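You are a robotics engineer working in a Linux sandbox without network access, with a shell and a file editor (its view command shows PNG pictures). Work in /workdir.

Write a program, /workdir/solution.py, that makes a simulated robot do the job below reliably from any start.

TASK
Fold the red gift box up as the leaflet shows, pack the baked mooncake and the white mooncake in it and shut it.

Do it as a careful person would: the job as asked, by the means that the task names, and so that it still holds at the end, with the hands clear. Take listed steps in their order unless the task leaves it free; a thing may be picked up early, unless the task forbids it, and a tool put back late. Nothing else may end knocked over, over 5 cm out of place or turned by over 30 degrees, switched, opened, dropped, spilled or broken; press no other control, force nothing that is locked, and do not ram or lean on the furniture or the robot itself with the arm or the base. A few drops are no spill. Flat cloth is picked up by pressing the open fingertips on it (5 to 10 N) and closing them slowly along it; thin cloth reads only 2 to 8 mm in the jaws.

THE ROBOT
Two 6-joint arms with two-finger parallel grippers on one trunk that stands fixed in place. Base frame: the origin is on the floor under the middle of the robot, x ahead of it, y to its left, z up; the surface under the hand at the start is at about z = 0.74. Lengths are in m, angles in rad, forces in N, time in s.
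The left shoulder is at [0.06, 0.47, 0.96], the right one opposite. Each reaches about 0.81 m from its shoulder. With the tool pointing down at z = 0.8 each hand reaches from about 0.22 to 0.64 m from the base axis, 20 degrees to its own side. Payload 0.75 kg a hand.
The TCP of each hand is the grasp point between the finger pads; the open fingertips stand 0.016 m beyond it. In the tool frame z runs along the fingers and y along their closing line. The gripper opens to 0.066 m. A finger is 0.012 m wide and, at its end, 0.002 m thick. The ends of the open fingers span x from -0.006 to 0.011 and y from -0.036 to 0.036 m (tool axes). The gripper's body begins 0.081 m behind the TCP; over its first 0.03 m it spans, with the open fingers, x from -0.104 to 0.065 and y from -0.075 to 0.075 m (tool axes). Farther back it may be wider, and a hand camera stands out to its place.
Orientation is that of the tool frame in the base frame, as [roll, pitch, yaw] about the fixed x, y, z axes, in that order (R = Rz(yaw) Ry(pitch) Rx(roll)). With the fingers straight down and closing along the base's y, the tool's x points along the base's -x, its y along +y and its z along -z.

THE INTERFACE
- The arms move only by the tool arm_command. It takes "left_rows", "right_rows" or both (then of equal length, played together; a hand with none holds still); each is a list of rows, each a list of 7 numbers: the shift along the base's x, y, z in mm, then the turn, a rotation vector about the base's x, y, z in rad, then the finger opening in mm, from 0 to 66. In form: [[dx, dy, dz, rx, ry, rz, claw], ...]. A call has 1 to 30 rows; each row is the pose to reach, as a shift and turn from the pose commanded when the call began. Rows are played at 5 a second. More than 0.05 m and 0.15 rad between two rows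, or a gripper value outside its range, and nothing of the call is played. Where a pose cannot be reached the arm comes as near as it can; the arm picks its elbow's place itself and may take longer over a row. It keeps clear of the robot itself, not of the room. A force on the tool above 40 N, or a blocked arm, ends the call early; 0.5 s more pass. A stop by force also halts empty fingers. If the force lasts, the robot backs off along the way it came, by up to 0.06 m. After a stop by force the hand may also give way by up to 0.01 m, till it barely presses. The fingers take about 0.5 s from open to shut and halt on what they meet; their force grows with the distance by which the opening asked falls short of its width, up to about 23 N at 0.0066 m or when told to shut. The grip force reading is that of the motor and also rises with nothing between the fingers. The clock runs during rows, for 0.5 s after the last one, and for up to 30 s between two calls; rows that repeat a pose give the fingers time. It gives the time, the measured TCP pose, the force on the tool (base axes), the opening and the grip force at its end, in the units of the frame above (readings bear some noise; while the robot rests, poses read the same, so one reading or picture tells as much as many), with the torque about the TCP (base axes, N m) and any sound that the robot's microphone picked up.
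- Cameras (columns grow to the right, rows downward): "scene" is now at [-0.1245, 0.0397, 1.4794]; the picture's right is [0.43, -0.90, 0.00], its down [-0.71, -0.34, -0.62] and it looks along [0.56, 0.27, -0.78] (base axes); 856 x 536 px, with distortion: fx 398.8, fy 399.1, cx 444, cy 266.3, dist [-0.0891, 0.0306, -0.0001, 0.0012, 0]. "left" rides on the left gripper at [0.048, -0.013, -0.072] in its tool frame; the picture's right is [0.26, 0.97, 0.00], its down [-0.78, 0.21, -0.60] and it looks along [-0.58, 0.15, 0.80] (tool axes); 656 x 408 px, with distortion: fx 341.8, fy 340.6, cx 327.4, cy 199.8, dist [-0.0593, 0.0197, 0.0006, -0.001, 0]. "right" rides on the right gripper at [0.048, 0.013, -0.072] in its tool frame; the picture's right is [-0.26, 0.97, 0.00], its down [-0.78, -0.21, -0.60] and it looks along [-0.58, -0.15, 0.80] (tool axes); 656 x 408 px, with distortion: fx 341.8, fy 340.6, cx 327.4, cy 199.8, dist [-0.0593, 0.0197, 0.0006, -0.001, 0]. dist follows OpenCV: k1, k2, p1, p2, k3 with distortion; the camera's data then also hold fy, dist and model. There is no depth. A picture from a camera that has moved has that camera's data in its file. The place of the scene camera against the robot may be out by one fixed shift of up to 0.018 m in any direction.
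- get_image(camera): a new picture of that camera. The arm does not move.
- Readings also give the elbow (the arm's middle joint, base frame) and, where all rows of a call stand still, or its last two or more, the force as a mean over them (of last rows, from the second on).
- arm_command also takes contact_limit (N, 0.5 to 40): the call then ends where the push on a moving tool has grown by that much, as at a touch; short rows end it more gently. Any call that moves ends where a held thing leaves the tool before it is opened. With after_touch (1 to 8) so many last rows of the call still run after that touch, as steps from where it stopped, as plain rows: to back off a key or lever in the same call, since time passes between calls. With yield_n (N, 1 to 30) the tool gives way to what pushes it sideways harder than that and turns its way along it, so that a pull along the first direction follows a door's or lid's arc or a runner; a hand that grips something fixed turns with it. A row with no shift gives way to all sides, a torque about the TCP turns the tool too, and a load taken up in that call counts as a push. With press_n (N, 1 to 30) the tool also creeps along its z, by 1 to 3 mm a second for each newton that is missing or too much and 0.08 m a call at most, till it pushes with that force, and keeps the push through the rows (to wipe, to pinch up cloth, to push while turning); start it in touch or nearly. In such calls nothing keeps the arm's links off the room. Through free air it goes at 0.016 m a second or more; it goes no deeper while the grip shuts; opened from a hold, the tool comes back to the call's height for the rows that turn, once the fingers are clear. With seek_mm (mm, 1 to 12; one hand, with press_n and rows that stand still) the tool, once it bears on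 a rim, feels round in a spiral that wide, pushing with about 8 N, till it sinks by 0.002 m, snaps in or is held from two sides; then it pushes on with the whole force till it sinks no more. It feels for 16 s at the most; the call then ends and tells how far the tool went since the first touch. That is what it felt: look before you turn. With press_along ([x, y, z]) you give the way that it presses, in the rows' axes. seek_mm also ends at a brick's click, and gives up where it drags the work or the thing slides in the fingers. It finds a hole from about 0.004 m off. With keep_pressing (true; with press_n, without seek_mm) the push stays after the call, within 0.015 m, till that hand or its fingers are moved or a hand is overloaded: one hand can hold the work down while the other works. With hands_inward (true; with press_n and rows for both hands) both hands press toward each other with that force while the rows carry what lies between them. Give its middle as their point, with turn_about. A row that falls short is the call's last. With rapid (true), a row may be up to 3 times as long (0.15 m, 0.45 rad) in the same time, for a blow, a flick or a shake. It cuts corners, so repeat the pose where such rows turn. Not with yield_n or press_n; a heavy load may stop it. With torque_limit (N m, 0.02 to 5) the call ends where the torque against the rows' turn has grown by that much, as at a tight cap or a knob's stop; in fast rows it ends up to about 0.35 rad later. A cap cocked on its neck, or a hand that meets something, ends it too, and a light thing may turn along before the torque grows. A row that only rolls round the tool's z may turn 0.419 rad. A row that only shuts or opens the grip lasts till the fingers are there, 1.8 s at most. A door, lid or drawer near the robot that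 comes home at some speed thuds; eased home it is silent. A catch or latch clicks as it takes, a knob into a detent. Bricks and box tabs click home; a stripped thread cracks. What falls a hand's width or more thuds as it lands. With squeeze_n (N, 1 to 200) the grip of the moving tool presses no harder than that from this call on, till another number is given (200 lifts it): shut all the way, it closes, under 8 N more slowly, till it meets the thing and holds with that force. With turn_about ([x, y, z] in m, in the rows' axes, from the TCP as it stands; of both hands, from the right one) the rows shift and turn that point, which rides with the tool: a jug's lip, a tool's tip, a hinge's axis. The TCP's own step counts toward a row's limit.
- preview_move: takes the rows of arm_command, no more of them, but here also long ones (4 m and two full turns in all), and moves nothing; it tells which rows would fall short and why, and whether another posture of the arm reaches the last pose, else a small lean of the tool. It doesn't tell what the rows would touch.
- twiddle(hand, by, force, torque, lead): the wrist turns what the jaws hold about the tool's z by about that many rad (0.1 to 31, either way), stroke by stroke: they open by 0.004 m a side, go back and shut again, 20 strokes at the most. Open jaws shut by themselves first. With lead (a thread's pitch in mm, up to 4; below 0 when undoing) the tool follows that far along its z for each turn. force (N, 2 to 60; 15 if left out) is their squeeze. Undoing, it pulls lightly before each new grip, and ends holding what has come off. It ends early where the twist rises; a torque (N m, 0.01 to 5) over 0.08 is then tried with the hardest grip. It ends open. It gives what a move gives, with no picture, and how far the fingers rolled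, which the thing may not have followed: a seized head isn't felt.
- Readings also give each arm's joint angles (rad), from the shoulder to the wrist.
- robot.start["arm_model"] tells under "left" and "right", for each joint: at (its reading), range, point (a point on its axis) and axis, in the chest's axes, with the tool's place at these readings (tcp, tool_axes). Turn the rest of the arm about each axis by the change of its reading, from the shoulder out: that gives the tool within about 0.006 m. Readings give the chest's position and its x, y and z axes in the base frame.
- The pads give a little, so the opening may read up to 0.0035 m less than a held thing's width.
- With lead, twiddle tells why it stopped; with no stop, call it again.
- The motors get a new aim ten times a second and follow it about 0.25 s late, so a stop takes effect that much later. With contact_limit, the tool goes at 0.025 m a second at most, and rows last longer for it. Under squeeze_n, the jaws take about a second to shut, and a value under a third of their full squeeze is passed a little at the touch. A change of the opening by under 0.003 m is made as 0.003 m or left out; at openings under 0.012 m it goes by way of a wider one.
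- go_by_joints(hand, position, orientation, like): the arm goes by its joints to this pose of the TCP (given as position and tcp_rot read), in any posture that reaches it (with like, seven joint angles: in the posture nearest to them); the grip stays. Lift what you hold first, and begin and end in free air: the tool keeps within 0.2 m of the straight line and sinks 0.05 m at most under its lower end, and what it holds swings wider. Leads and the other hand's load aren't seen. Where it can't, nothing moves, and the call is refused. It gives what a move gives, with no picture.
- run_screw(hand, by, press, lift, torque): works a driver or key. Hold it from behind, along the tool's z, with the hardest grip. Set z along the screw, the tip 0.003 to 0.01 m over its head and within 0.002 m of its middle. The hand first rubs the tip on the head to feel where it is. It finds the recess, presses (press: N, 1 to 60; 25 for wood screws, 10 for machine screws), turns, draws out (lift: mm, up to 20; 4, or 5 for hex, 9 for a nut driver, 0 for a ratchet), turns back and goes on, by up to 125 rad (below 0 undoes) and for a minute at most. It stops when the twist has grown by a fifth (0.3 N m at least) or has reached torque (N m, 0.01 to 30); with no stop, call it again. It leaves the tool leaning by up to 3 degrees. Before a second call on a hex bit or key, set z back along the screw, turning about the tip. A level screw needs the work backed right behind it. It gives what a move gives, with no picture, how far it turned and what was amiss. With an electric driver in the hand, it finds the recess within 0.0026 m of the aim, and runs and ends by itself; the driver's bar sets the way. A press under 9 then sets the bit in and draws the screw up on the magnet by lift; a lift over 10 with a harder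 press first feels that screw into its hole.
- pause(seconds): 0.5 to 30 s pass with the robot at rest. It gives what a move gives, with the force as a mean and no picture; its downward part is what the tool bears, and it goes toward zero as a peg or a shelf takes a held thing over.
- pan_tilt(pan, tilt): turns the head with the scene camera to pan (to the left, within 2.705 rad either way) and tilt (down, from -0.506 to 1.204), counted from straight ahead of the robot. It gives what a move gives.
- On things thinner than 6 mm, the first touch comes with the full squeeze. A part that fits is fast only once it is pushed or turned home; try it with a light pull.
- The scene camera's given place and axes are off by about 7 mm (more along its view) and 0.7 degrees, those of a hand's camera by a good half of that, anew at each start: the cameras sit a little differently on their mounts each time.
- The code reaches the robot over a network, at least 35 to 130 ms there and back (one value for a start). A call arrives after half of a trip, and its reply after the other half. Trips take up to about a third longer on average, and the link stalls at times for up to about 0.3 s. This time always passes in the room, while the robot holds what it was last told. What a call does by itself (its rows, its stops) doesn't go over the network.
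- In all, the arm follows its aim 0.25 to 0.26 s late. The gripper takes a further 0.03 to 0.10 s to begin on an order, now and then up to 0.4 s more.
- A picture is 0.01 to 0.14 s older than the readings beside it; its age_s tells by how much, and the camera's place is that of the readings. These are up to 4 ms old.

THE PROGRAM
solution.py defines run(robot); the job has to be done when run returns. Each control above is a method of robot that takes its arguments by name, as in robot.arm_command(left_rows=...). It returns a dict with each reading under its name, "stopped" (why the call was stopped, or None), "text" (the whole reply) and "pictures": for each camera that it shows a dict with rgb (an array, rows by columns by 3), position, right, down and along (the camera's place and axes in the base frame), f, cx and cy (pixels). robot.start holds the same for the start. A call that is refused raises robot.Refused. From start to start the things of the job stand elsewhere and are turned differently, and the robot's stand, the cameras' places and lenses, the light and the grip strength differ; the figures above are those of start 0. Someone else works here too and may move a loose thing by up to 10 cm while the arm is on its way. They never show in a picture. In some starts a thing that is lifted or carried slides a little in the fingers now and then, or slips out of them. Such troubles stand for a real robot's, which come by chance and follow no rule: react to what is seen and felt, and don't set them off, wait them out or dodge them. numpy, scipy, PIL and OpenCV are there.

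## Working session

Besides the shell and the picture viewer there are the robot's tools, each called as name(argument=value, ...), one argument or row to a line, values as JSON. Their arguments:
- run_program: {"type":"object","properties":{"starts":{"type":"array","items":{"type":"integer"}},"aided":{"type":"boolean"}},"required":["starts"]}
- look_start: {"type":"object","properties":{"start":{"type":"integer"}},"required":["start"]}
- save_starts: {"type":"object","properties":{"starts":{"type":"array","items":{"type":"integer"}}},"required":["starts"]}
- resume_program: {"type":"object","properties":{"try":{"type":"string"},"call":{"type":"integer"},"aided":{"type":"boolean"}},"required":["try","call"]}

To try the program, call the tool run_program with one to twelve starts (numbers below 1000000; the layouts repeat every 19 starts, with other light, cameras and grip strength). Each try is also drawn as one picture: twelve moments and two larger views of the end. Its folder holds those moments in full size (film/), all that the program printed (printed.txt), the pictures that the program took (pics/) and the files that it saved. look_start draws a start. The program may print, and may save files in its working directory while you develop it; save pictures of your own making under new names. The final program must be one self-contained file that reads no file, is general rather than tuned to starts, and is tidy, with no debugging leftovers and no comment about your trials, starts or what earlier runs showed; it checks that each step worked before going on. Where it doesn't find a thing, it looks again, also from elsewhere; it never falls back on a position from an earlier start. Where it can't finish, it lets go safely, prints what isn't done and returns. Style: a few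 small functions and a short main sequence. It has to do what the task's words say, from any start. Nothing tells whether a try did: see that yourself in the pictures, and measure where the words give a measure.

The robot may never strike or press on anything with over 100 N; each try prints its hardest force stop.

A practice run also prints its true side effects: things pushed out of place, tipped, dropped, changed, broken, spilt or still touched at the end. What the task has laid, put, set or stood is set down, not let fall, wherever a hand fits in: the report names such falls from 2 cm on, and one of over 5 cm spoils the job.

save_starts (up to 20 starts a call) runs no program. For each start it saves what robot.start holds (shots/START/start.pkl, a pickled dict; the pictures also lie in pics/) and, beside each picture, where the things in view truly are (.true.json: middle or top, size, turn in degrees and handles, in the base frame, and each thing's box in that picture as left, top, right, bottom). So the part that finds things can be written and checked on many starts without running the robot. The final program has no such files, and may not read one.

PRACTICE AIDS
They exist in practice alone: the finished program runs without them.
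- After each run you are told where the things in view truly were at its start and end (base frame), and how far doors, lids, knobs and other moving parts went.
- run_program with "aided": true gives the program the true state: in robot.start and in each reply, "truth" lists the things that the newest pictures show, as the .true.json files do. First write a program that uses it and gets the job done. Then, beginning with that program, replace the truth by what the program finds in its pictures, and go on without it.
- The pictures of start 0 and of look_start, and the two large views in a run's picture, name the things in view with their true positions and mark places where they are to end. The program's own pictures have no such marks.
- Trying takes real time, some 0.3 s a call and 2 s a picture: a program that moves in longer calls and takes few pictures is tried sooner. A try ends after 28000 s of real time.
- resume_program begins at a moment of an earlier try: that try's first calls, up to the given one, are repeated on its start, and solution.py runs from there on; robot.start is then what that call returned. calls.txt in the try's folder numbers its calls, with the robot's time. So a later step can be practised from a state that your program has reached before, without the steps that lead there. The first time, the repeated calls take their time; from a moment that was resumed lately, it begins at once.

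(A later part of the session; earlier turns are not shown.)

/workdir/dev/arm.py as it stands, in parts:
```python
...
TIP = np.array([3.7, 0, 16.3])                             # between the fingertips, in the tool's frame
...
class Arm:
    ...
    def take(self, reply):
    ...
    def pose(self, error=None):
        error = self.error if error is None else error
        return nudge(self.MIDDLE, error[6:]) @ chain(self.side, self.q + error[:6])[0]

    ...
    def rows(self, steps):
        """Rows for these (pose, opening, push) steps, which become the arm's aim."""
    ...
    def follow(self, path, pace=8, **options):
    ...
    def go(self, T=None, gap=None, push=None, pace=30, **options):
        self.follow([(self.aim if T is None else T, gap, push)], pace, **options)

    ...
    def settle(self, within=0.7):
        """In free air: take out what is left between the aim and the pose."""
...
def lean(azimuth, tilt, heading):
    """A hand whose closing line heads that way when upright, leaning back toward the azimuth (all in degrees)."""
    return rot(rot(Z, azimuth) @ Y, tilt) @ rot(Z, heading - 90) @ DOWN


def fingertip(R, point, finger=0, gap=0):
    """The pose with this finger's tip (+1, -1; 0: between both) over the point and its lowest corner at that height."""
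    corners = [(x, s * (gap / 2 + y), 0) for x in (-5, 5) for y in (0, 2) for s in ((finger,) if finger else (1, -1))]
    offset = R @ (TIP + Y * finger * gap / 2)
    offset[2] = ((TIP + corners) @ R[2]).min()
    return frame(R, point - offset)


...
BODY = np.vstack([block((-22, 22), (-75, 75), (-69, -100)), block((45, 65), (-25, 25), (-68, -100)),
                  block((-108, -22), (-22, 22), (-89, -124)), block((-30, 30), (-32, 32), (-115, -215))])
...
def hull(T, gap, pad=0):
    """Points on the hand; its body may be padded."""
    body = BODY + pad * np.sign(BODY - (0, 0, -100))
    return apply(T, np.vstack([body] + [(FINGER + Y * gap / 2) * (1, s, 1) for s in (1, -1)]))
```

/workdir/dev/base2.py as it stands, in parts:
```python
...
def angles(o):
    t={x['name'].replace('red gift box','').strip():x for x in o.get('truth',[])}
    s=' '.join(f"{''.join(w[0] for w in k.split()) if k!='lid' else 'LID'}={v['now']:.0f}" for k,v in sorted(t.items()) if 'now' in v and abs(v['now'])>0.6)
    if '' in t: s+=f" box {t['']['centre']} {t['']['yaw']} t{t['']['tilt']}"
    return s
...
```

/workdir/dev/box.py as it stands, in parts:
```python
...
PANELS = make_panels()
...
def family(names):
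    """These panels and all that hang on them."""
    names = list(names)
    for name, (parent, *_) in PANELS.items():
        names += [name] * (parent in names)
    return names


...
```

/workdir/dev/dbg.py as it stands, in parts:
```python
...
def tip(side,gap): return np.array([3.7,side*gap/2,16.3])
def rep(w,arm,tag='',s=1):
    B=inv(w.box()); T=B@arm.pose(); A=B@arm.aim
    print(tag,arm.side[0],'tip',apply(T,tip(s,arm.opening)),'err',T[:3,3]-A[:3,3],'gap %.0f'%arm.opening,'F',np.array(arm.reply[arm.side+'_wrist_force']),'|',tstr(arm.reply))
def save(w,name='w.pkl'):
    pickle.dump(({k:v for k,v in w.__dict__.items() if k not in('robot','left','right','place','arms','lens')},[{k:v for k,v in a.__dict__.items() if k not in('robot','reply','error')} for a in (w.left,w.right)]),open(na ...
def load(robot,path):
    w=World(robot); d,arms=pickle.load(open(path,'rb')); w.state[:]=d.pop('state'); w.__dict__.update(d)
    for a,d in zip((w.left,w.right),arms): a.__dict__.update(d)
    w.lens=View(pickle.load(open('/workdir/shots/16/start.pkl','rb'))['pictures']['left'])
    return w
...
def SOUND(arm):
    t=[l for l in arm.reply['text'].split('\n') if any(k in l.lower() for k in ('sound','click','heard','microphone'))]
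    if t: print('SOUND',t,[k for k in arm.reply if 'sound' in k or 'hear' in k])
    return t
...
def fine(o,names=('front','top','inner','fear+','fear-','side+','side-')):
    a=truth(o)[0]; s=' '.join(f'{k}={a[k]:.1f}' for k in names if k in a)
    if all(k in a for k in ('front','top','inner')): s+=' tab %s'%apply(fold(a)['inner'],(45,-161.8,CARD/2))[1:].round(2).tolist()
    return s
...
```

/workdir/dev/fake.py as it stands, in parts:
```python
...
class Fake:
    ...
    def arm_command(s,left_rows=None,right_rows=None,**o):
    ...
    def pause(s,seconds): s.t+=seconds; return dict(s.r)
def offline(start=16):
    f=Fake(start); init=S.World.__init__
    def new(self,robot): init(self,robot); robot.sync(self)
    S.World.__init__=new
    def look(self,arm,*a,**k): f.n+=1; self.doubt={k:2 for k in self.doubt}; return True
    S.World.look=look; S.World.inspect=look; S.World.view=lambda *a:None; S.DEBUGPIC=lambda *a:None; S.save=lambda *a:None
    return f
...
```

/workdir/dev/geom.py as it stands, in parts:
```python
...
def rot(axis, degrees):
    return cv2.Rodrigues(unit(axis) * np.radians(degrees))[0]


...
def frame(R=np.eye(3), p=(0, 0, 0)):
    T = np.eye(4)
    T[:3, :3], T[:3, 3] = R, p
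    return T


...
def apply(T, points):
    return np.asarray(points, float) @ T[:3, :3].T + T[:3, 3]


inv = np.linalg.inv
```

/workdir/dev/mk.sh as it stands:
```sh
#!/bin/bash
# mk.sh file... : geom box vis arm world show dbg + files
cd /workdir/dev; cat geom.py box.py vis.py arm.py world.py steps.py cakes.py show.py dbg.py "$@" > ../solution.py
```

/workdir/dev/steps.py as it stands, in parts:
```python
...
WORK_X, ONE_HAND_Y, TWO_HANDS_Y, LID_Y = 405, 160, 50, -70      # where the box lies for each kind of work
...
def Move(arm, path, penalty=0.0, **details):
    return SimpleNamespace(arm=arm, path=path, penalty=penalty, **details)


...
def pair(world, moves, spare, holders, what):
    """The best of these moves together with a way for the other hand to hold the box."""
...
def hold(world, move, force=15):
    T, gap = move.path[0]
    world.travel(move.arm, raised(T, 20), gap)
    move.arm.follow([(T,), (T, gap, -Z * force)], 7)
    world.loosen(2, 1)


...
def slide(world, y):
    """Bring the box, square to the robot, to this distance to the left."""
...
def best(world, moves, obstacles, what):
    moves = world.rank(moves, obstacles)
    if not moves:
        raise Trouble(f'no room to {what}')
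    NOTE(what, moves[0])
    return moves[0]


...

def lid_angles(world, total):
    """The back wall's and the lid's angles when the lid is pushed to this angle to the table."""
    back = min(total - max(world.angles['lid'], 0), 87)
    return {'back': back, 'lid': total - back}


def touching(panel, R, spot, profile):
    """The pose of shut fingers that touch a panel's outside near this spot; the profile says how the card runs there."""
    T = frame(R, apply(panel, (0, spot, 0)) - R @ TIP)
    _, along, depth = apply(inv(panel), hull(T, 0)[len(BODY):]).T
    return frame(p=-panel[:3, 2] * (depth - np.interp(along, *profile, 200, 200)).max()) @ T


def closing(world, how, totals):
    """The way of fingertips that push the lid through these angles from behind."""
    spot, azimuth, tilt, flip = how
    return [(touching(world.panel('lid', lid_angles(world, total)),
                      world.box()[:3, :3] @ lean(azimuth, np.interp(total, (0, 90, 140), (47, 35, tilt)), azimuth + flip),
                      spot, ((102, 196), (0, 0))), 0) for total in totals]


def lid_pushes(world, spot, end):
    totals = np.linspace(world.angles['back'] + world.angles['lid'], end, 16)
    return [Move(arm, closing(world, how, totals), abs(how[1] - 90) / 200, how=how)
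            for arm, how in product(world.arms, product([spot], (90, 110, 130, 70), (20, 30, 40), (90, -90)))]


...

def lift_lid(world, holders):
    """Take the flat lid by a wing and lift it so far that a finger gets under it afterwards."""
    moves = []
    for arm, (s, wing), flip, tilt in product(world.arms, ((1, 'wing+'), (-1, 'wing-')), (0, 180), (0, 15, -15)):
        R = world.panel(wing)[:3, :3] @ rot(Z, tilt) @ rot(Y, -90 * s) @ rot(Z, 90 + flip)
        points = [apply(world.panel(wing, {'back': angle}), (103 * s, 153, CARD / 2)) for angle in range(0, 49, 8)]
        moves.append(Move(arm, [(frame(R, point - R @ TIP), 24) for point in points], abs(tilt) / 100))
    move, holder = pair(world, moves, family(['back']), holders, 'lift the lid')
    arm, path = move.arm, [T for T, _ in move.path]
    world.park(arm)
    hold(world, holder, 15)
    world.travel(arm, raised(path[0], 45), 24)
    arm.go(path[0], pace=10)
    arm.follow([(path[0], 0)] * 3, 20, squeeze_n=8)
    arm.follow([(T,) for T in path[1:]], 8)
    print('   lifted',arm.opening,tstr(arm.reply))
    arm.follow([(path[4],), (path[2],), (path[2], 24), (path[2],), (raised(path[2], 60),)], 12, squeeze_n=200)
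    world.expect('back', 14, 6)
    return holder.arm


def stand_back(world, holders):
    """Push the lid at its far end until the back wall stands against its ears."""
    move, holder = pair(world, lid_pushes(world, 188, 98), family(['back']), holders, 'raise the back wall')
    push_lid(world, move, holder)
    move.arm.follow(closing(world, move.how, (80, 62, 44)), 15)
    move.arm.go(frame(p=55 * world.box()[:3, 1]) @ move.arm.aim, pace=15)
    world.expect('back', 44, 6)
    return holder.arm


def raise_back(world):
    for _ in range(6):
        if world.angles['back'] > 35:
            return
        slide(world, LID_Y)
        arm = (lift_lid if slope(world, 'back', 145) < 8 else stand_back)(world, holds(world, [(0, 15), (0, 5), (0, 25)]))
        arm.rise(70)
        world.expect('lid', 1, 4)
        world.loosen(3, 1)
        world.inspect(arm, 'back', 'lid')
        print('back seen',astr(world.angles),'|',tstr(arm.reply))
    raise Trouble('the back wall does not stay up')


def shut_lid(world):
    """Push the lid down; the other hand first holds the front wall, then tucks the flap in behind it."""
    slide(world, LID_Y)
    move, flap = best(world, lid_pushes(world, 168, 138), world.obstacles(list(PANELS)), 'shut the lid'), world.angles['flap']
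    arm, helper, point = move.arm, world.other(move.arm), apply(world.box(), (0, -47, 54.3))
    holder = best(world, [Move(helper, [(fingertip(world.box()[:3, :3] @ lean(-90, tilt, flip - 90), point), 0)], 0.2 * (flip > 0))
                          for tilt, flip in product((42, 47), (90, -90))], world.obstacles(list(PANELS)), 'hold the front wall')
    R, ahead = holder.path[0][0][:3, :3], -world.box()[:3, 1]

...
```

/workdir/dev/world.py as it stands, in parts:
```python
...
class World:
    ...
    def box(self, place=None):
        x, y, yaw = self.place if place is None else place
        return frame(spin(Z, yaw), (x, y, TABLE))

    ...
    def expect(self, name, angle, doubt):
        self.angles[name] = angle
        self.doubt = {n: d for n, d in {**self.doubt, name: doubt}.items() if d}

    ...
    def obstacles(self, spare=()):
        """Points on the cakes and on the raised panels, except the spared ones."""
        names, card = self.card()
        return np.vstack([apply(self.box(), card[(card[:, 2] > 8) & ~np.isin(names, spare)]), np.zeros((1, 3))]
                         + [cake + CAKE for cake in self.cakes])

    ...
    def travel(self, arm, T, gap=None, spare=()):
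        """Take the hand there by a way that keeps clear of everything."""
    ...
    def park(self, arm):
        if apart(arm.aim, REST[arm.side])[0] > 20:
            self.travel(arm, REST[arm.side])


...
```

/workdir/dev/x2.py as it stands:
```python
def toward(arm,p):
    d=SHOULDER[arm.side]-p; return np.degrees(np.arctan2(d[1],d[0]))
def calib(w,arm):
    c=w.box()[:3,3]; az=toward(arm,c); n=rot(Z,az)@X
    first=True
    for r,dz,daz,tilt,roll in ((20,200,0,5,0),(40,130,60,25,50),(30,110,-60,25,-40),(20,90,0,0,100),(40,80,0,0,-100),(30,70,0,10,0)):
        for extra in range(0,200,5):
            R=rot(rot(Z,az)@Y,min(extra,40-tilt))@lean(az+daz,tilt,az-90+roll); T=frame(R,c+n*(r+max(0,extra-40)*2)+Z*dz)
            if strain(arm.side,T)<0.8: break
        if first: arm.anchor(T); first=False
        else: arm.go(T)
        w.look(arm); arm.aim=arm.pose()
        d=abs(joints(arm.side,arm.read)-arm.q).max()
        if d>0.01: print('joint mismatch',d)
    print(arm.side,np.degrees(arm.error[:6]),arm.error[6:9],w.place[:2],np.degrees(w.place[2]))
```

```bash
cd /workdir/dev; python3 - <<'E'
s=open('steps.py').read()
i=s.index("def lid_angles("); j=s.index("def lift_lid(")
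s=s[:i]+'''def lid_angles(world, total):
    """The back wall's and the lid's angles when the lid is pushed to this angle to the table."""
    back = min(total - max(world.angles['lid'], 0), 89)
    return {'back': back, 'lid': total - back}


def touching(world, name, angles, R, spot, finger=0, gap=0):
    """The pose with this fingertip at a spot of the lid or flap, and the finger just touching its outside."""
    panel, ends = world.panel(name, angles), np.array(PANELS[name][3])[:, 1]
    T = frame(R, apply(panel, (0, spot, 0)) - R @ (TIP + Y * finger * gap / 2))
    _, along, depth = apply(inv(panel), hull(T, gap)[len(BODY):]).T
    return frame(p=-panel[:3, 2] * depth[(ends.min() < along) & (along < ends.max() + 2)].max()) @ T, gap


def push_lid(world, move, holder):
    (T, gap), behind = move.path[0], world.box()[:3, 1]
    world.park(move.arm)
    hold(world, holder, 20)
    world.travel(move.arm, frame(p=40 * behind) @ T, gap)
    move.arm.go(frame(p=12 * behind) @ T, pace=15)
    move.arm.settle()
    move.arm.follow(move.path, 8)
    rep(world,move.arm,' in')


'''+s[j:]
i=s.index("def stand_back("); j=s.index("def raise_back(")
s=s[:i]+'''def stand_back(world, holders):
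    """Push the lid at its far end until the back wall stands against its ears."""
    totals = np.linspace(world.angles['back'] + world.angles['lid'], 99, 16)
    moves = [Move(arm, [touching(world, 'lid', lid_angles(world, total),
                                 world.box()[:3, :3] @ lean(azimuth, 49 - total / 7, azimuth + flip), 188) for total in totals],
                  abs(azimuth - 90) / 200) for arm, azimuth, flip in product(world.arms, (70, 90, 110, 130), (90, -90))]
    move, holder = pair(world, moves, family(['back']), holders, 'raise the back wall')
    push_lid(world, move, holder)
    world.robot.pause(seconds=3)
    move.arm.follow(move.path[:4:-1], 15)
    move.arm.go(frame(p=55 * world.box()[:3, 1]) @ move.arm.aim, pace=15)
    world.expect('back', 42, 6)
    return holder.arm


'''+s[j:]
s=s.replace("world.angles['back'] > 35","world.angles['back'] > 30")
i=s.index("def shut_lid(")
s=s[:i]+'''def astride_lid(world, how, total):
    """One fingertip on the lid at this angle; once the lid is low enough, the other one backs the box from behind."""
    slant, finger = how
    R = world.box()[:3, :3] @ rot(X, -np.interp(total, (148, 184), (41, 6.5))) @ rot(Y, slant) @ lean(0, 0, -90 * finger)
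    return touching(world, 'lid', lid_angles(world, total), R, np.interp(total, (148, 184), (158.5, 163.5)), finger, 63)


def together(world, *moves):
    """Play equally many (pose, opening, push) steps with both arms."""
    reply = world.robot.arm_command(**{arm.side + '_rows': arm.rows(steps) for arm, steps in moves})
    for arm, _ in moves:
        arm.take(reply)


def tuck_flap(world, move, helper, R):
    """Bend the flap in against the finger behind the box, and lead its edge down behind the front wall."""
    arm, behind, force = move.arm, world.box()[:3, 1], 5.0

    def on_flap(total, flap):
        return touching(world, 'flap', {**lid_angles(world, total), 'flap': flap}, R, 226)

    def both(*stages):
        together(world, (arm, [(*astride_lid(world, move.how, total), -4 * Z - push * behind) for total, _, push in stages]),
                 (helper, [(*on_flap(total, flap), push * behind) for total, flap, push in stages]))
        rep(world,arm,' %d %d %.0f'%tuple(stages[-1]),-move.how[1]); rep(world,helper,'       ')

    flap = world.angles['flap']
    over = on_flap(147, flap - 25)[0]
    helper.follow([(helper.aim,), (frame(p=8 * Z - 45 * behind) @ helper.aim,), (frame(p=-35 * behind) @ over,), (over,)], 14)
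    both(*np.linspace((147, flap - 20, 0), (148, 80, 3), 8))
    both(*np.linspace((148, 80, 3), (148, 105, force), 6))
    for _ in range(5):
        miss = (helper.aim - helper.pose() - arm.aim + arm.pose())[:3, 3] @ behind
        if miss < 1.5:
            break
        force += min(miss / 2, 3)
        both(*[(148, 105, force)] * 2)
    both(*np.linspace((148, 105, force), (157, 101, force), 6))
    both(*np.linspace((157, 101, force), (157, 75, 0), 3))
    helper.go(frame(p=30 * Z - 30 * behind) @ helper.aim, pace=15)


def shut_lid(world):
    """Push the lid down; the other hand first holds the front wall, then tucks the flap in behind it."""
    slide(world, LID_Y)
    totals = np.linspace(world.angles['back'] + world.angles['lid'], 146, 16)
    moves = [Move(arm, [astride_lid(world, how, total) for total in totals], abs(how[0]) / 100, how=how)
             for arm, how in product(world.arms, product((0, -12, 12), (1, -1)))]
    point = apply(world.box(), (0, -46, 54.3))
    holders = [Move(arm, [(fingertip(world.box()[:3, :3] @ lean(-90, tilt, 0), point), 0)], (58 - tilt) / 20)
               for arm, tilt in product(world.arms, (58, 53, 48))]
    move = best(world, moves, world.obstacles(list(PANELS)), 'shut the lid')
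    holder = best(world, [holder for holder in holders if holder.arm is not move.arm], world.obstacles(list(PANELS)), 'hold the box')
    arm = move.arm
    push_lid(world, move, holder)
    tuck_flap(world, move, holder.arm, holder.path[0][0][:3, :3])
    rep(world,arm,' alone')
    arm.follow([(*astride_lid(world, move.how, total), -6 * Z) for total in np.linspace(157, 184, 5)], 5); rep(world,arm,' down'); SOUND(arm)
    arm.go(push=-14 * Z, pace=5); rep(world,arm,' F14'); SOUND(arm)
    T=arm.aim
    arm.follow([(frame(p=10*Y+10*Z)@T,66),(frame(p=60*Z+20*Y)@T,),(frame(p=100*Z+40*Y)@T,),(frame(p=110*Z+150*Y)@T,)],10)
    N=('back','lid','flap','wing+','wing-','bear+','bear-','front')
    for s in (0.5,5,30): print('off',fine(world.robot.pause(seconds=s),N))
'''
open('steps.py','w').write(s)
E
cat > e46.py <<'E'
def run(robot):
    w=load(robot,'/workdir/runs/080_start16/w2.pkl'); a=w.left; b=w.right
    try: shut_lid(w)
    finally: save(w); robot.pause(seconds=0.53)
E
./mk.sh x2.py e46.py; cd ..; python3 dev/fake.py | cut -c1-150; python3 - <<'E'
import sys; sys.path.insert(0,'/workdir/dev'); import fake; S=fake.S; import numpy as np
f=fake.offline(); w=S.load(f,'/workdir/runs/080_start16/w2.pkl')
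for t in (37,60,90,120,140,146,148,157,170,180,184):
    T,g=S.astride_lid(w,(0,1),t); T=S.inv(w.box())@T
    print(t,S.apply(T,S.tip(1,g)),S.apply(T,S.tip(-1,g)))
E
```

```text
  plan shut the lid | l cost 0.52 tilt 41 az 98 cam -172
  plan hold the box | r cost 0.18 tilt 58 az -82 cam 98
 in l tip [-1.6 52.1 39.3] err [-1.6 -2.5 -4.3] gap 63 F [0.  1.  0.2] | 
 148 80 3 l tip [-4.4 51.2 34.2] err [-4.2 -2.5 -7.9] gap 63 F [0.  1.  0.2] | 
        r tip [ -0.1 -43.2  79.9] err [ 0.1  5.2 -0.8] gap 0 F [ 0.1 -0.1 -0.1] | 
 148 105 5 l tip [-5.2 49.9 35.2] err [-5.  -3.6 -6.9] gap 63 F [0.  1.  0.2] | 
        r tip [ -1.  -31.2  73.2] err [-0.8  6.7 -0.3] gap 0 F [ 0.1 -0.1 -0.1] | 
 157 101 5 l tip [-5.5 50.7 35.3] err [-5.5 -3.2 -7.2] gap 63 F [0.  1.  0.2] | 
        r tip [  1.3 -39.4  59.9] err [1.4 3.1 0.1] gap 0 F [ 0.1 -0.1 -0.1] | 
 157 75 0 l tip [-3.7 54.3 32.7] err [ -3.6   0.2 -10. ] gap 63 F [0.  1.  0.2] | 
        r tip [  0.4 -54.9  70.7] err [ 0.3 -1.5  4.6] gap 0 F [ 0.1 -0.1 -0.1] | 
 alone l tip [-3.7 54.3 32.7] err [ -3.6   0.2 -10. ] gap 63 F [0.  1.  0.2] | 
 down l tip [-3.6 56.1 30.8] err [ -3.5   1.5 -12.4] gap 63 F [0.  1.  0.2] | 
 F14 l tip [-5.3 60.3 21.2] err [ -5.1   5.3 -22.5] gap 63 F [0.  1.  0.2] | 
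off 
off 
off 
sim 86.22999999999999 calls 24 cpu 0.6811461448669434
37 [  0.  155.8  40.8] [  0.  203.3  -0.5]
60 [  0.  116.3  87.5] [  0.  163.9  46.2]
90 [  0.   55.4 108.3] [  0. 103.  67.]
120 [  0.   26.4 101.9] [ 0.  73.9 60.6]
140 [ 0.  10.6 89.5] [ 0.  58.1 48.2]
146 [ 0.   7.  84.9] [ 0.  54.5 43.6]
148 [ 0.   5.9 83.3] [ 0.  53.4 42. ]
157 [ 0.   0.4 76.1] [ 0.  53.7 42.4]
170 [ 0.  -5.3 64.1] [ 0.  53.9 42.6]
180 [ 0.  -7.9 53.9] [ 0.  54.1 42.6]
184 [ 0.  -8.4 49.6] [ 0.  54.2 42.5]
```

```bash
cd /workdir/dev; python3 - <<'E'
s=open('steps.py').read()
s=s.replace("""    return touching(world, 'lid', lid_angles(world, total), R, np.interp(total, (148, 184), (158.5, 163.5)), finger, 63)
""","""    spot, gap = np.interp(total, (148, 184), (158.5, 163.5)), np.interp(total, (45, 105), (0, 63))
    return touching(world, 'lid', lid_angles(world, total), R, spot, finger, gap)
""")
open('steps.py','w').write(s)
E
./mk.sh x2.py e46.py; cd ..; python3 dev/fake.py | cut -c1-150 | head -3
```

```text
  plan shut the lid | l cost 0.53 tilt 41 az 98 cam -172
  plan hold the box | r cost 0.18 tilt 58 az -82 cam 98
 in l tip [-1.7 52.  39.3] err [-1.6 -2.6 -4.3] gap 63 F [0.  1.  0.2] | 
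```

resume_program(
  try="080_start16",
  call=734,
  aided=true,
)

```text
start 16: the program ran to its end; ended at 1275 s after 24 calls; force stops 0; side effects: none; picture: runs/081_start16/film.png
truly, at the start (base frame, m): red gift box middle [0.441, 0.205, 0.741], turned -12.0 degrees; baked mooncake middle [0.414, -0.09, 0.755], turned -27.0 degrees; red gift box inside top [0.441, 0.207, 0.743], turned -12.0 degrees; white mooncake middle [0.461, -0.22, 0.755], turned -89.0 degrees; red gift box left front ear middle [0.32, 0.152, 0.741], turned to -0.0 degrees (shut 90.0, open 0.0); red gift box left side middle [0.336, 0.228, 0.741], turned to -0.0 degrees (shut 90.0, open 0.0); red gift box front wall middle [0.425, 0.13, 0.741], turned to -0.0 degrees (shut 90.0, open 0.0); red gift box wall top middle [0.419, 0.102, 0.741], turned to -0.0 degrees (shut 90.0, open 0.0); red gift box inner wall middle [0.413, 0.074, 0.741], turned to -0.0 degrees (shut 90.0, open 0.0); red gift box left back ear middle [0.353, 0.303, 0.741], turned to 0.0 degrees (shut 90.0, open 0.0); red gift box back wall middle [0.457, 0.281, 0.741], turned to -0.0 degrees (shut 90.0, open 0.0); red gift box left lid wing middle [0.381, 0.373, 0.741], turned to 0.0 degrees (shut 90.0, open 0.0); red gift box right front ear middle [0.529, 0.107, 0.741], turned to -0.0 degrees (shut 90.0, open 0.0); red gift box right side middle [0.546, 0.183, 0.741], turned to -0.0 degrees (shut 90.0, open 0.0); red gift box lid middle [0.473, 0.351, 0.741], turned to -0.0 degrees (shut 90.0, open 0.0); red gift box right back ear middle [0.562, 0.258, 0.741], turned to 0.0 degrees (shut 90.0, open 0.0)
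truly, at the end (base frame, m): red gift box middle [0.404, -0.075, 0.741], turned 9.0 degrees; red gift box wall top middle [0.412, -0.123, 0.793], turned to 87.7 degrees (shut 90.0, open 0.0); red gift box front wall middle [0.412, -0.126, 0.767], turned to 89.5 degrees (shut 90.0, open 0.0); red gift box inner wall middle [0.411, -0.12, 0.768], turned to 92.8 degrees (shut 90.0, open 0.0); red gift box lid flap middle [0.41, -0.115, 0.765], turned to 81.9 degrees (shut 90.0, open 0.0); red gift box lid middle [0.403, -0.068, 0.789], turned to 96.3 degrees (shut 90.0, open 0.0); red gift box right lid wing middle [0.476, -0.057, 0.772], turned to 97.7 degrees (shut 90.0, open 0.0); red gift box left lid wing middle [0.328, -0.082, 0.772], turned to 94.3 degrees (shut 90.0, open 0.0); red gift box right side middle [0.484, -0.062, 0.767], turned to 91.1 degrees (shut 90.0, open 0.0); red gift box left side middle [0.323, -0.088, 0.767], turned to 90.4 degrees (shut 90.0, open 0.0); red gift box back wall middle [0.395, -0.023, 0.767], turned to 87.8 degrees (shut 90.0, open 0.0); red gift box right back ear middle [0.448, -0.019, 0.766], turned to 89.5 degrees (shut 90.0, open 0.0); altar set leaflet middle [0.691, -0.23, 0.873], turned 90.0 degrees
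truly, parts that move: red gift box left front ear turns from 90 (shut) to 0 (open) degrees: -0 at the start, -0 to -0 on the way, -0 at the end; red gift box left side turns from 90 (shut) to 0 (open) degrees: -0 at the start, -0 to 90.7 on the way, 90.4 at the end; red gift box front wall turns from 90 (shut) to 0 (open) degrees: -0 at the start, -0 to 90.1 on the way, 89.5 at the end; red gift box wall top turns from 90 (shut) to 0 (open) degrees: -0 at the start, -0 to 87.7 on the way, 87.7 at the end; red gift box inner wall turns from 90 (shut) to 0 (open) degrees: -0 at the start, -0 to 92.9 on the way, 92.8 at the end; red gift box left back ear turns from 90 (shut) to 0 (open) degrees: 0 at the start, 0 to 90.1 on the way, 89.5 at the end; red gift box back wall turns from 90 (shut) to 0 (open) degrees: -0 at the start, -0 to 90.5 on the way, 87.8 at the end; red gift box left lid wing turns from 90 (shut) to 0 (open) degrees: 0 at the start, 0 to 95.9 on the way, 94.3 at the end
4 -2.2] gap 62 F [-3.4  8.   2.9] | back=84 flap=91 lid=65 wing+=99 wing-=96 box [405. -78. 741.] 9 t0
        r tip [  2.6 -40.4  75.4] err [ 2.5 -2.5  2. ] gap 0 F [-5.4 -7.2  2.9] | back=84 flap=91 lid=65 wing+=99 wing-=96 box [405. -78. 741.] 9 t0
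 148 105 6 l tip [ 1.  52.9 40.1] err [ 1.  -0.5 -2.1] gap 62 F [-3.4  7.1  2.5] | back=84 flap=91 lid=65 wing+=99 wing-=96 box [405. -78. 741.] 9 t0
        r tip [  3.  -40.3  75.2] err [ 2.9 -2.4  1.7] gap 0 F [-4.2 -7.2  3.1] | back=84 flap=91 lid=65 wing+=99 wing-=96 box [405. -78. 741.] 9 t0
 148 105 7 l tip [ 1.4 53.1 40. ] err [ 1.5 -0.3 -2.3] gap 62 F [-4.   7.4  2.7] | back=84 flap=91 lid=66 wing+=99 wing-=96 box [405. -78. 741.] 9 t0
        r tip [  3.  -39.8  75.6] err [ 2.9 -1.9  2.2] gap 0 F [-4.1 -6.7  2.3] | back=84 flap=91 lid=66 wing+=99 wing-=96 box [405. -78. 741.] 9 t0
 148 105 8 l tip [ 2.  51.1 41. ] err [ 2.  -2.1 -1. ] gap 63 F [-1.1  4.2  1.8] | back=85 flap=97 lid=63 wing+=99 wing-=96 box [406. -79. 741.] 10 t0
        r tip [  4.4 -39.2  76.4] err [ 4.2 -1.3  2.8] gap 0 F [-4.  -5.6  2.9] | back=85 flap=97 lid=63 wing+=99 wing-=96 box [406. -79. 741.] 10 t0
 157 101 8 l tip [ 1.6 52.2 42.8] err [ 1.7 -1.4  0.5] gap 63 F [-6.3  9.7  2.5] | back=85 flap=96 lid=71 wing+=99 wing-=96 box [405. -78. 741.] 10 t0
        r tip [  3.2 -41.9  63.8] err [3.1 0.6 4.1] gap 0 F [-4.6 -4.6  3.2] | back=85 flap=96 lid=71 wing+=99 wing-=96 box [405. -78. 741.] 10 t0
 157 75 0 l tip [ 0.8 51.7 42.3] err [ 0.8 -1.9 -0.1] gap 63 F [-1.1  3.2  4.3] | back=85 flap=96 lid=71 wing+=99 wing-=96 box [405. -79. 741.] 9 t0
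        r tip [  1.5 -52.6  67.3] err [1.5 0.8 1.2] gap 0 F [ 4.   1.9 -4.6] | back=85 flap=96 lid=71 wing+=99 wing-=96 box [405. -79. 741.] 9 t0
 alone l tip [ 0.8 51.7 42.3] err [ 0.8 -1.9 -0.1] gap 63 F [-1.1  3.2  4.3] | back=85 flap=96 lid=71 wing+=99 wing-=96 box [405. -79. 741.] 9 t0
 down l tip [ 1.8 52.4 42.2] err [ 1.7 -1.6 -0.1] gap 63 F [-5.5  8.5  3. ] | back=88 flap=84 lid=96 wing+=98 wing-=94 box [405. -79. 741.] 9 t0
 F14 l tip [ 1.  53.  41.2] err [ 0.9 -0.9 -1.3] gap 62 F [ 1.4 -3.3 10.1] | back=88 flap=82 lid=96 wing+=98 wing-=94 box [405. -79. 741.] 9 t0
off back=87.8 lid=96.3 flap=81.9 wing+=97.7 wing-=94.3 bear+=89.5 bear-=89.5 front=89.5 tab [-45.25, 0.78]
off back=87.8 lid=96.3 flap=81.9 wing+=97.7 wing-=94.3 bear+=89.5 bear-=89.5 front=89.5 tab [-45.25, 0.78]
off back=87.8 lid=96.3 flap=81.9 wing+=97.7 wing-=94.3 bear+=89.5 bear-=89.5 front=89.5 tab [-45.25, 0.78]
```

View /workdir/runs/081_start16/film.png

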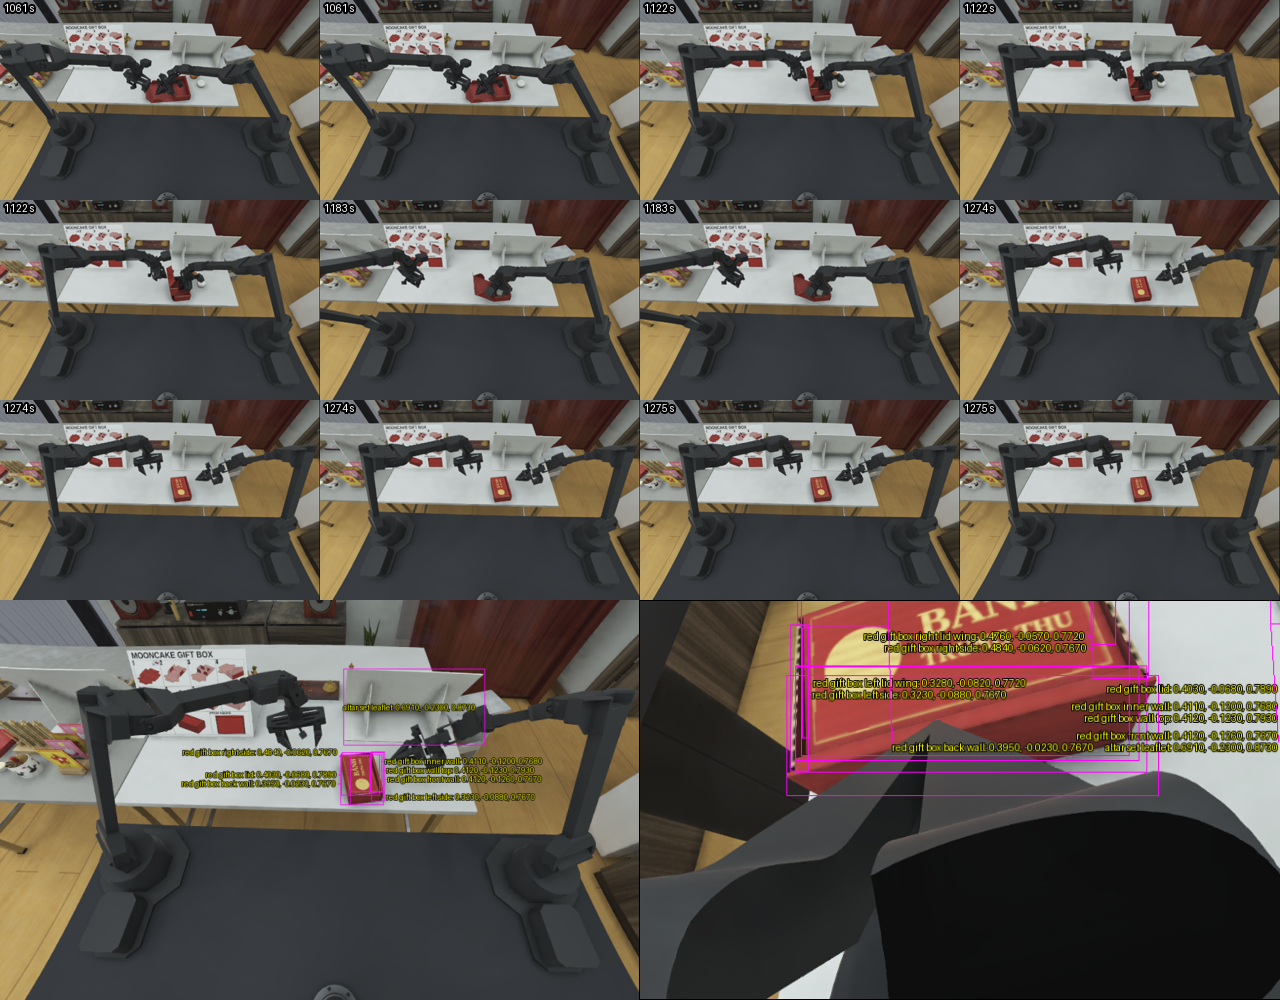

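```bash
cd /workdir; head -9 runs/081_start16/printed.txt | cut -c1-200; grep -c SOUND runs/081_start16/printed.txt; grep -n pause runs/081_start16/calls.txt | tail -4
```

```text
  plan shut the lid | l cost 0.53 tilt 41 az 98 cam -172
  plan hold the box | r cost 0.18 tilt 58 az -82 cam 98
 in l tip [ 6.2 56.1 45.7] err [6.1 1.8 1.9] gap 62 F [-3.6  8.   3.1] | back=90 flap=50 lid=50 wing+=99 wing-=96 box [404. -75. 742.] 9 t1
 148 80 3 l tip [ 1.3 52.4 40.4] err [ 1.2 -0.9 -1.6] gap 63 F [-2.7  4.4  1.4] | back=88 flap=82 lid=58 wing+=99 wing-=96 box [404. -79. 741.] 9 t0
        r tip [  1.5 -47.5  84.3] err [1.6 0.9 3.5] gap 0 F [-4.3 -4.3  5.8] | back=88 flap=82 lid=58 wing+=99 wing-=96 box [404. -79. 741.] 9 t0
 148 105 5 l tip [ 1.2 53.  40. ] err [ 1.2 -0.4 -2.2] gap 62 F [-3.4  8.   2.9] | back=84 flap=91 lid=65 wing+=99 wing-=96 box [405. -78. 741.] 9 t0
        r tip [  2.6 -40.4  75.4] err [ 2.5 -2.5  2. ] gap 0 F [-5.4 -7.2  2.9] | back=84 flap=91 lid=65 wing+=99 wing-=96 box [405. -78. 741.] 9 t0
 148 105 6 l tip [ 1.  52.9 40.1] err [ 1.  -0.5 -2.1] gap 62 F [-3.4  7.1  2.5] | back=84 flap=91 lid=65 wing+=99 wing-=96 box [405. -78. 741.] 9 t0
        r tip [  3.  -40.3  75.2] err [ 2.9 -2.4  1.7] gap 0 F [-4.2 -7.2  3.1] | back=84 flap=91 lid=65 wing+=99 wing-=96 box [405. -78. 741.] 9 t0
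0
755:755 1237.8 s pause
756:756 1243.4 s pause
757:757 1274.0 s pause
758:758 1275.1 s pause
```

```bash
cd /workdir/dev; python3 - <<'E'
s=open('steps.py').read()
s=s.replace("(148, 105, force)","(148, TUCK, force)").replace("(157, 101, force)","(157, TUCK - 6, force)").replace("np.linspace(157, 184, 5)","np.linspace(157, 180, 5)")
s=s.replace("    arm.go(push=-14 * Z, pace=5); rep(world,arm,' F14'); SOUND(arm)\n","")
s=s.replace("rep(world,arm,' %d %d %.0f'%tuple(stages[-1]),-move.how[1]); rep(world,helper,'       ')","rep(world,helper,' %d %d %.0f'%tuple(stages[-1]))")
open('steps.py','w').write(s)
E
echo "TUCK=125" >> dbg.py; ./mk.sh x2.py e46.py; cd ..; python3 dev/fake.py | cut -c1-150 | tail -3
```

```text
off 
off 
sim 83.63 calls 22 cpu 0.8217823505401611
```

resume_program(
  try="080_start16",
  call=734,
  aided=true,
)

```text
start 16: the program ran to its end; ended at 1275 s after 24 calls; force stops 0; side effects: none; picture: runs/082_start16/film.png
truly, at the start (base frame, m): red gift box middle [0.441, 0.205, 0.741], turned -12.0 degrees; baked mooncake middle [0.414, -0.09, 0.755], turned -27.0 degrees; red gift box inside top [0.441, 0.207, 0.743], turned -12.0 degrees; white mooncake middle [0.461, -0.22, 0.755], turned -89.0 degrees; red gift box left front ear middle [0.32, 0.152, 0.741], turned to -0.0 degrees (shut 90.0, open 0.0); red gift box left side middle [0.336, 0.228, 0.741], turned to -0.0 degrees (shut 90.0, open 0.0); red gift box front wall middle [0.425, 0.13, 0.741], turned to -0.0 degrees (shut 90.0, open 0.0); red gift box wall top middle [0.419, 0.102, 0.741], turned to -0.0 degrees (shut 90.0, open 0.0); red gift box inner wall middle [0.413, 0.074, 0.741], turned to -0.0 degrees (shut 90.0, open 0.0);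 red gift box left back ear middle [0.353, 0.303, 0.741], turned to 0.0 degrees (shut 90.0, open 0.0); red gift box back wall middle [0.457, 0.281, 0.741], turned to -0.0 degrees (shut 90.0, open 0.0); red gift box left lid wing middle [0.381, 0.373, 0.741], turned to 0.0 degrees (shut 90.0, open 0.0); red gift box right front ear middle [0.529, 0.107, 0.741], turned to -0.0 degrees (shut 90.0, open 0.0); red gift box right side middle [0.546, 0.183, 0.741], turned to -0.0 degrees (shut 90.0, open 0.0); red gift box lid middle [0.473, 0.351, 0.741], turned to -0.0 degrees (shut 90.0, open 0.0); red gift box right back ear middle [0.562, 0.258, 0.741], turned to 0.0 degrees (shut 90.0, open 0.0)
truly, at the end (base frame, m): red gift box wall top middle [0.412, -0.124, 0.793], turned to 86.4 degrees (shut 90.0, open 0.0); red gift box front wall middle [0.413, -0.128, 0.767], turned to 89.4 degrees (shut 90.0, open 0.0); red gift box inner wall middle [0.411, -0.121, 0.768], turned to 92.8 degrees (shut 90.0, open 0.0); red gift box lid flap middle [0.411, -0.116, 0.767], turned to 84.5 degrees (shut 90.0, open 0.0); red gift box lid middle [0.403, -0.07, 0.79], turned to 95.2 degrees (shut 90.0, open 0.0); red gift box right lid wing middle [0.477, -0.059, 0.773], turned to 98.1 degrees (shut 90.0, open 0.0); red gift box left lid wing middle [0.329, -0.083, 0.773], turned to 94.9 degrees (shut 90.0, open 0.0); red gift box right side middle [0.484, -0.063, 0.767], turned to 91.1 degrees (shut 90.0, open 0.0); red gift box left side middle [0.324, -0.09, 0.767], turned to 90.4 degrees (shut 90.0, open 0.0); red gift box back wall middle [0.396, -0.025, 0.767], turned to 87.7 degrees (shut 90.0, open 0.0); altar set leaflet middle [0.691, -0.23, 0.873], turned 90.0 degrees
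truly, parts that move: red gift box left front ear turns from 90 (shut) to 0 (open) degrees: -0 at the start, -0 to 90 on the way, 89.6 at the end; red gift box left side turns from 90 (shut) to 0 (open) degrees: -0 at the start, -0 to 90.4 on the way, 90.4 at the end; red gift box front wall turns from 90 (shut) to 0 (open) degrees: -0 at the start, -0 to 90 on the way, 89.4 at the end; red gift box wall top turns from 90 (shut) to 0 (open) degrees: -0 at the start, -0 to 86.4 on the way, 86.4 at the end; red gift box inner wall turns from 90 (shut) to 0 (open) degrees: -0 at the start, -0 to 92.9 on the way, 92.8 at the end; red gift box left back ear turns from 90 (shut) to 0 (open) degrees: 0 at the start, 0 to 90.1 on the way, 89.5 at the end; red gift box back wall turns from 90 (shut) to 0 (open) degrees: -0 at the start, -0 to 90.5 on the way, 87.7 at the end; red gift box left lid wing turns from 90 (shut) to 0 (open) degrees: 0 at the start, 0 to 95.8 on the way, 94.9 at the end
  plan shut the lid | l cost 0.53 tilt 41 az 98 cam -172
  plan hold the box | r cost 0.18 tilt 58 az -82 cam 98
 in l tip [ 5.9 56.9 45.7] err [5.7 2.7 1.9] gap 62 F [-5.   7.9  3.1] | back=90 flap=50 lid=49 wing+=99 wing-=96 box [404. -75. 742.] 9 t1
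 148 80 3 r tip [  1.2 -47.6  84.3] err [1.2 0.8 3.5] gap 0 F [-4.9 -4.   4.1] | back=89 flap=84 lid=57 wing+=99 wing-=96 box [403. -79. 741.] 9 t0
 148 125 5 r tip [  7.5 -34.2  74.7] err [ 7.2 -5.1  3.6] gap 0 F [-3.8 -7.   4.2] | back=84 flap=103 lid=66 wing+=99 wing-=96 box [405. -77. 741.] 9 t0
 148 125 8 r tip [  5.7 -32.1  74.5] err [ 5.5 -3.   3.3] gap 0 F [-3.6 -6.5  2.4] | back=85 flap=113 lid=63 wing+=99 wing-=96 box [405. -77. 741.] 9 t0
 148 125 9 r tip [  5.6 -31.3  74.8] err [ 5.4 -2.2  3.6] gap 0 F [-2.5 -6.2  1.9] | back=85 flap=115 lid=63 wing+=99 wing-=96 box [405. -77. 741.] 9 t0
 157 119 9 r tip [  2.7 -32.9  61.7] err [2.6 1.6 3.5] gap 0 F [-0.8 -2.4  1. ] | back=87 flap=120 lid=67 wing+=99 wing-=96 box [405. -77. 741.] 9 t0
 157 75 0 r tip [  1.4 -52.8  66.6] err [1.4 0.6 0.5] gap 0 F [ 4.3  2.8 -4.2] | back=87 flap=98 lid=68 wing+=99 wing-=96 box [405. -77. 741.] 9 t0
 alone l tip [ 0.6 52.4 43.2] err [ 0.5 -1.1  0.8] gap 63 F [-3.7  3.8  3.7] | back=87 flap=98 lid=68 wing+=99 wing-=96 box [405. -77. 741.] 9 t0
 down l tip [ 1.6 54.4 41.4] err [ 1.5  0.5 -1. ] gap 63 F [-5.9  9.5  3. ] | back=88 flap=87 lid=92 wing+=98 wing-=95 box [405. -77. 741.] 9 t0
off back=87.7 lid=95.2 flap=84.5 wing+=98.1 wing-=94.9 bear-=89.5 front=89.4 tab [-44.08, 0.96]
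off back=87.7 lid=95.2 flap=84.5 wing+=98.1 wing-=94.9 bear-=89.5 front=89.4 tab [-44.08, 0.96]
off back=87.7 lid=95.2 flap=84.5 wing+=98.1 wing-=94.9 bear-=89.5 front=89.4 tab [-44.08, 0.96]
```

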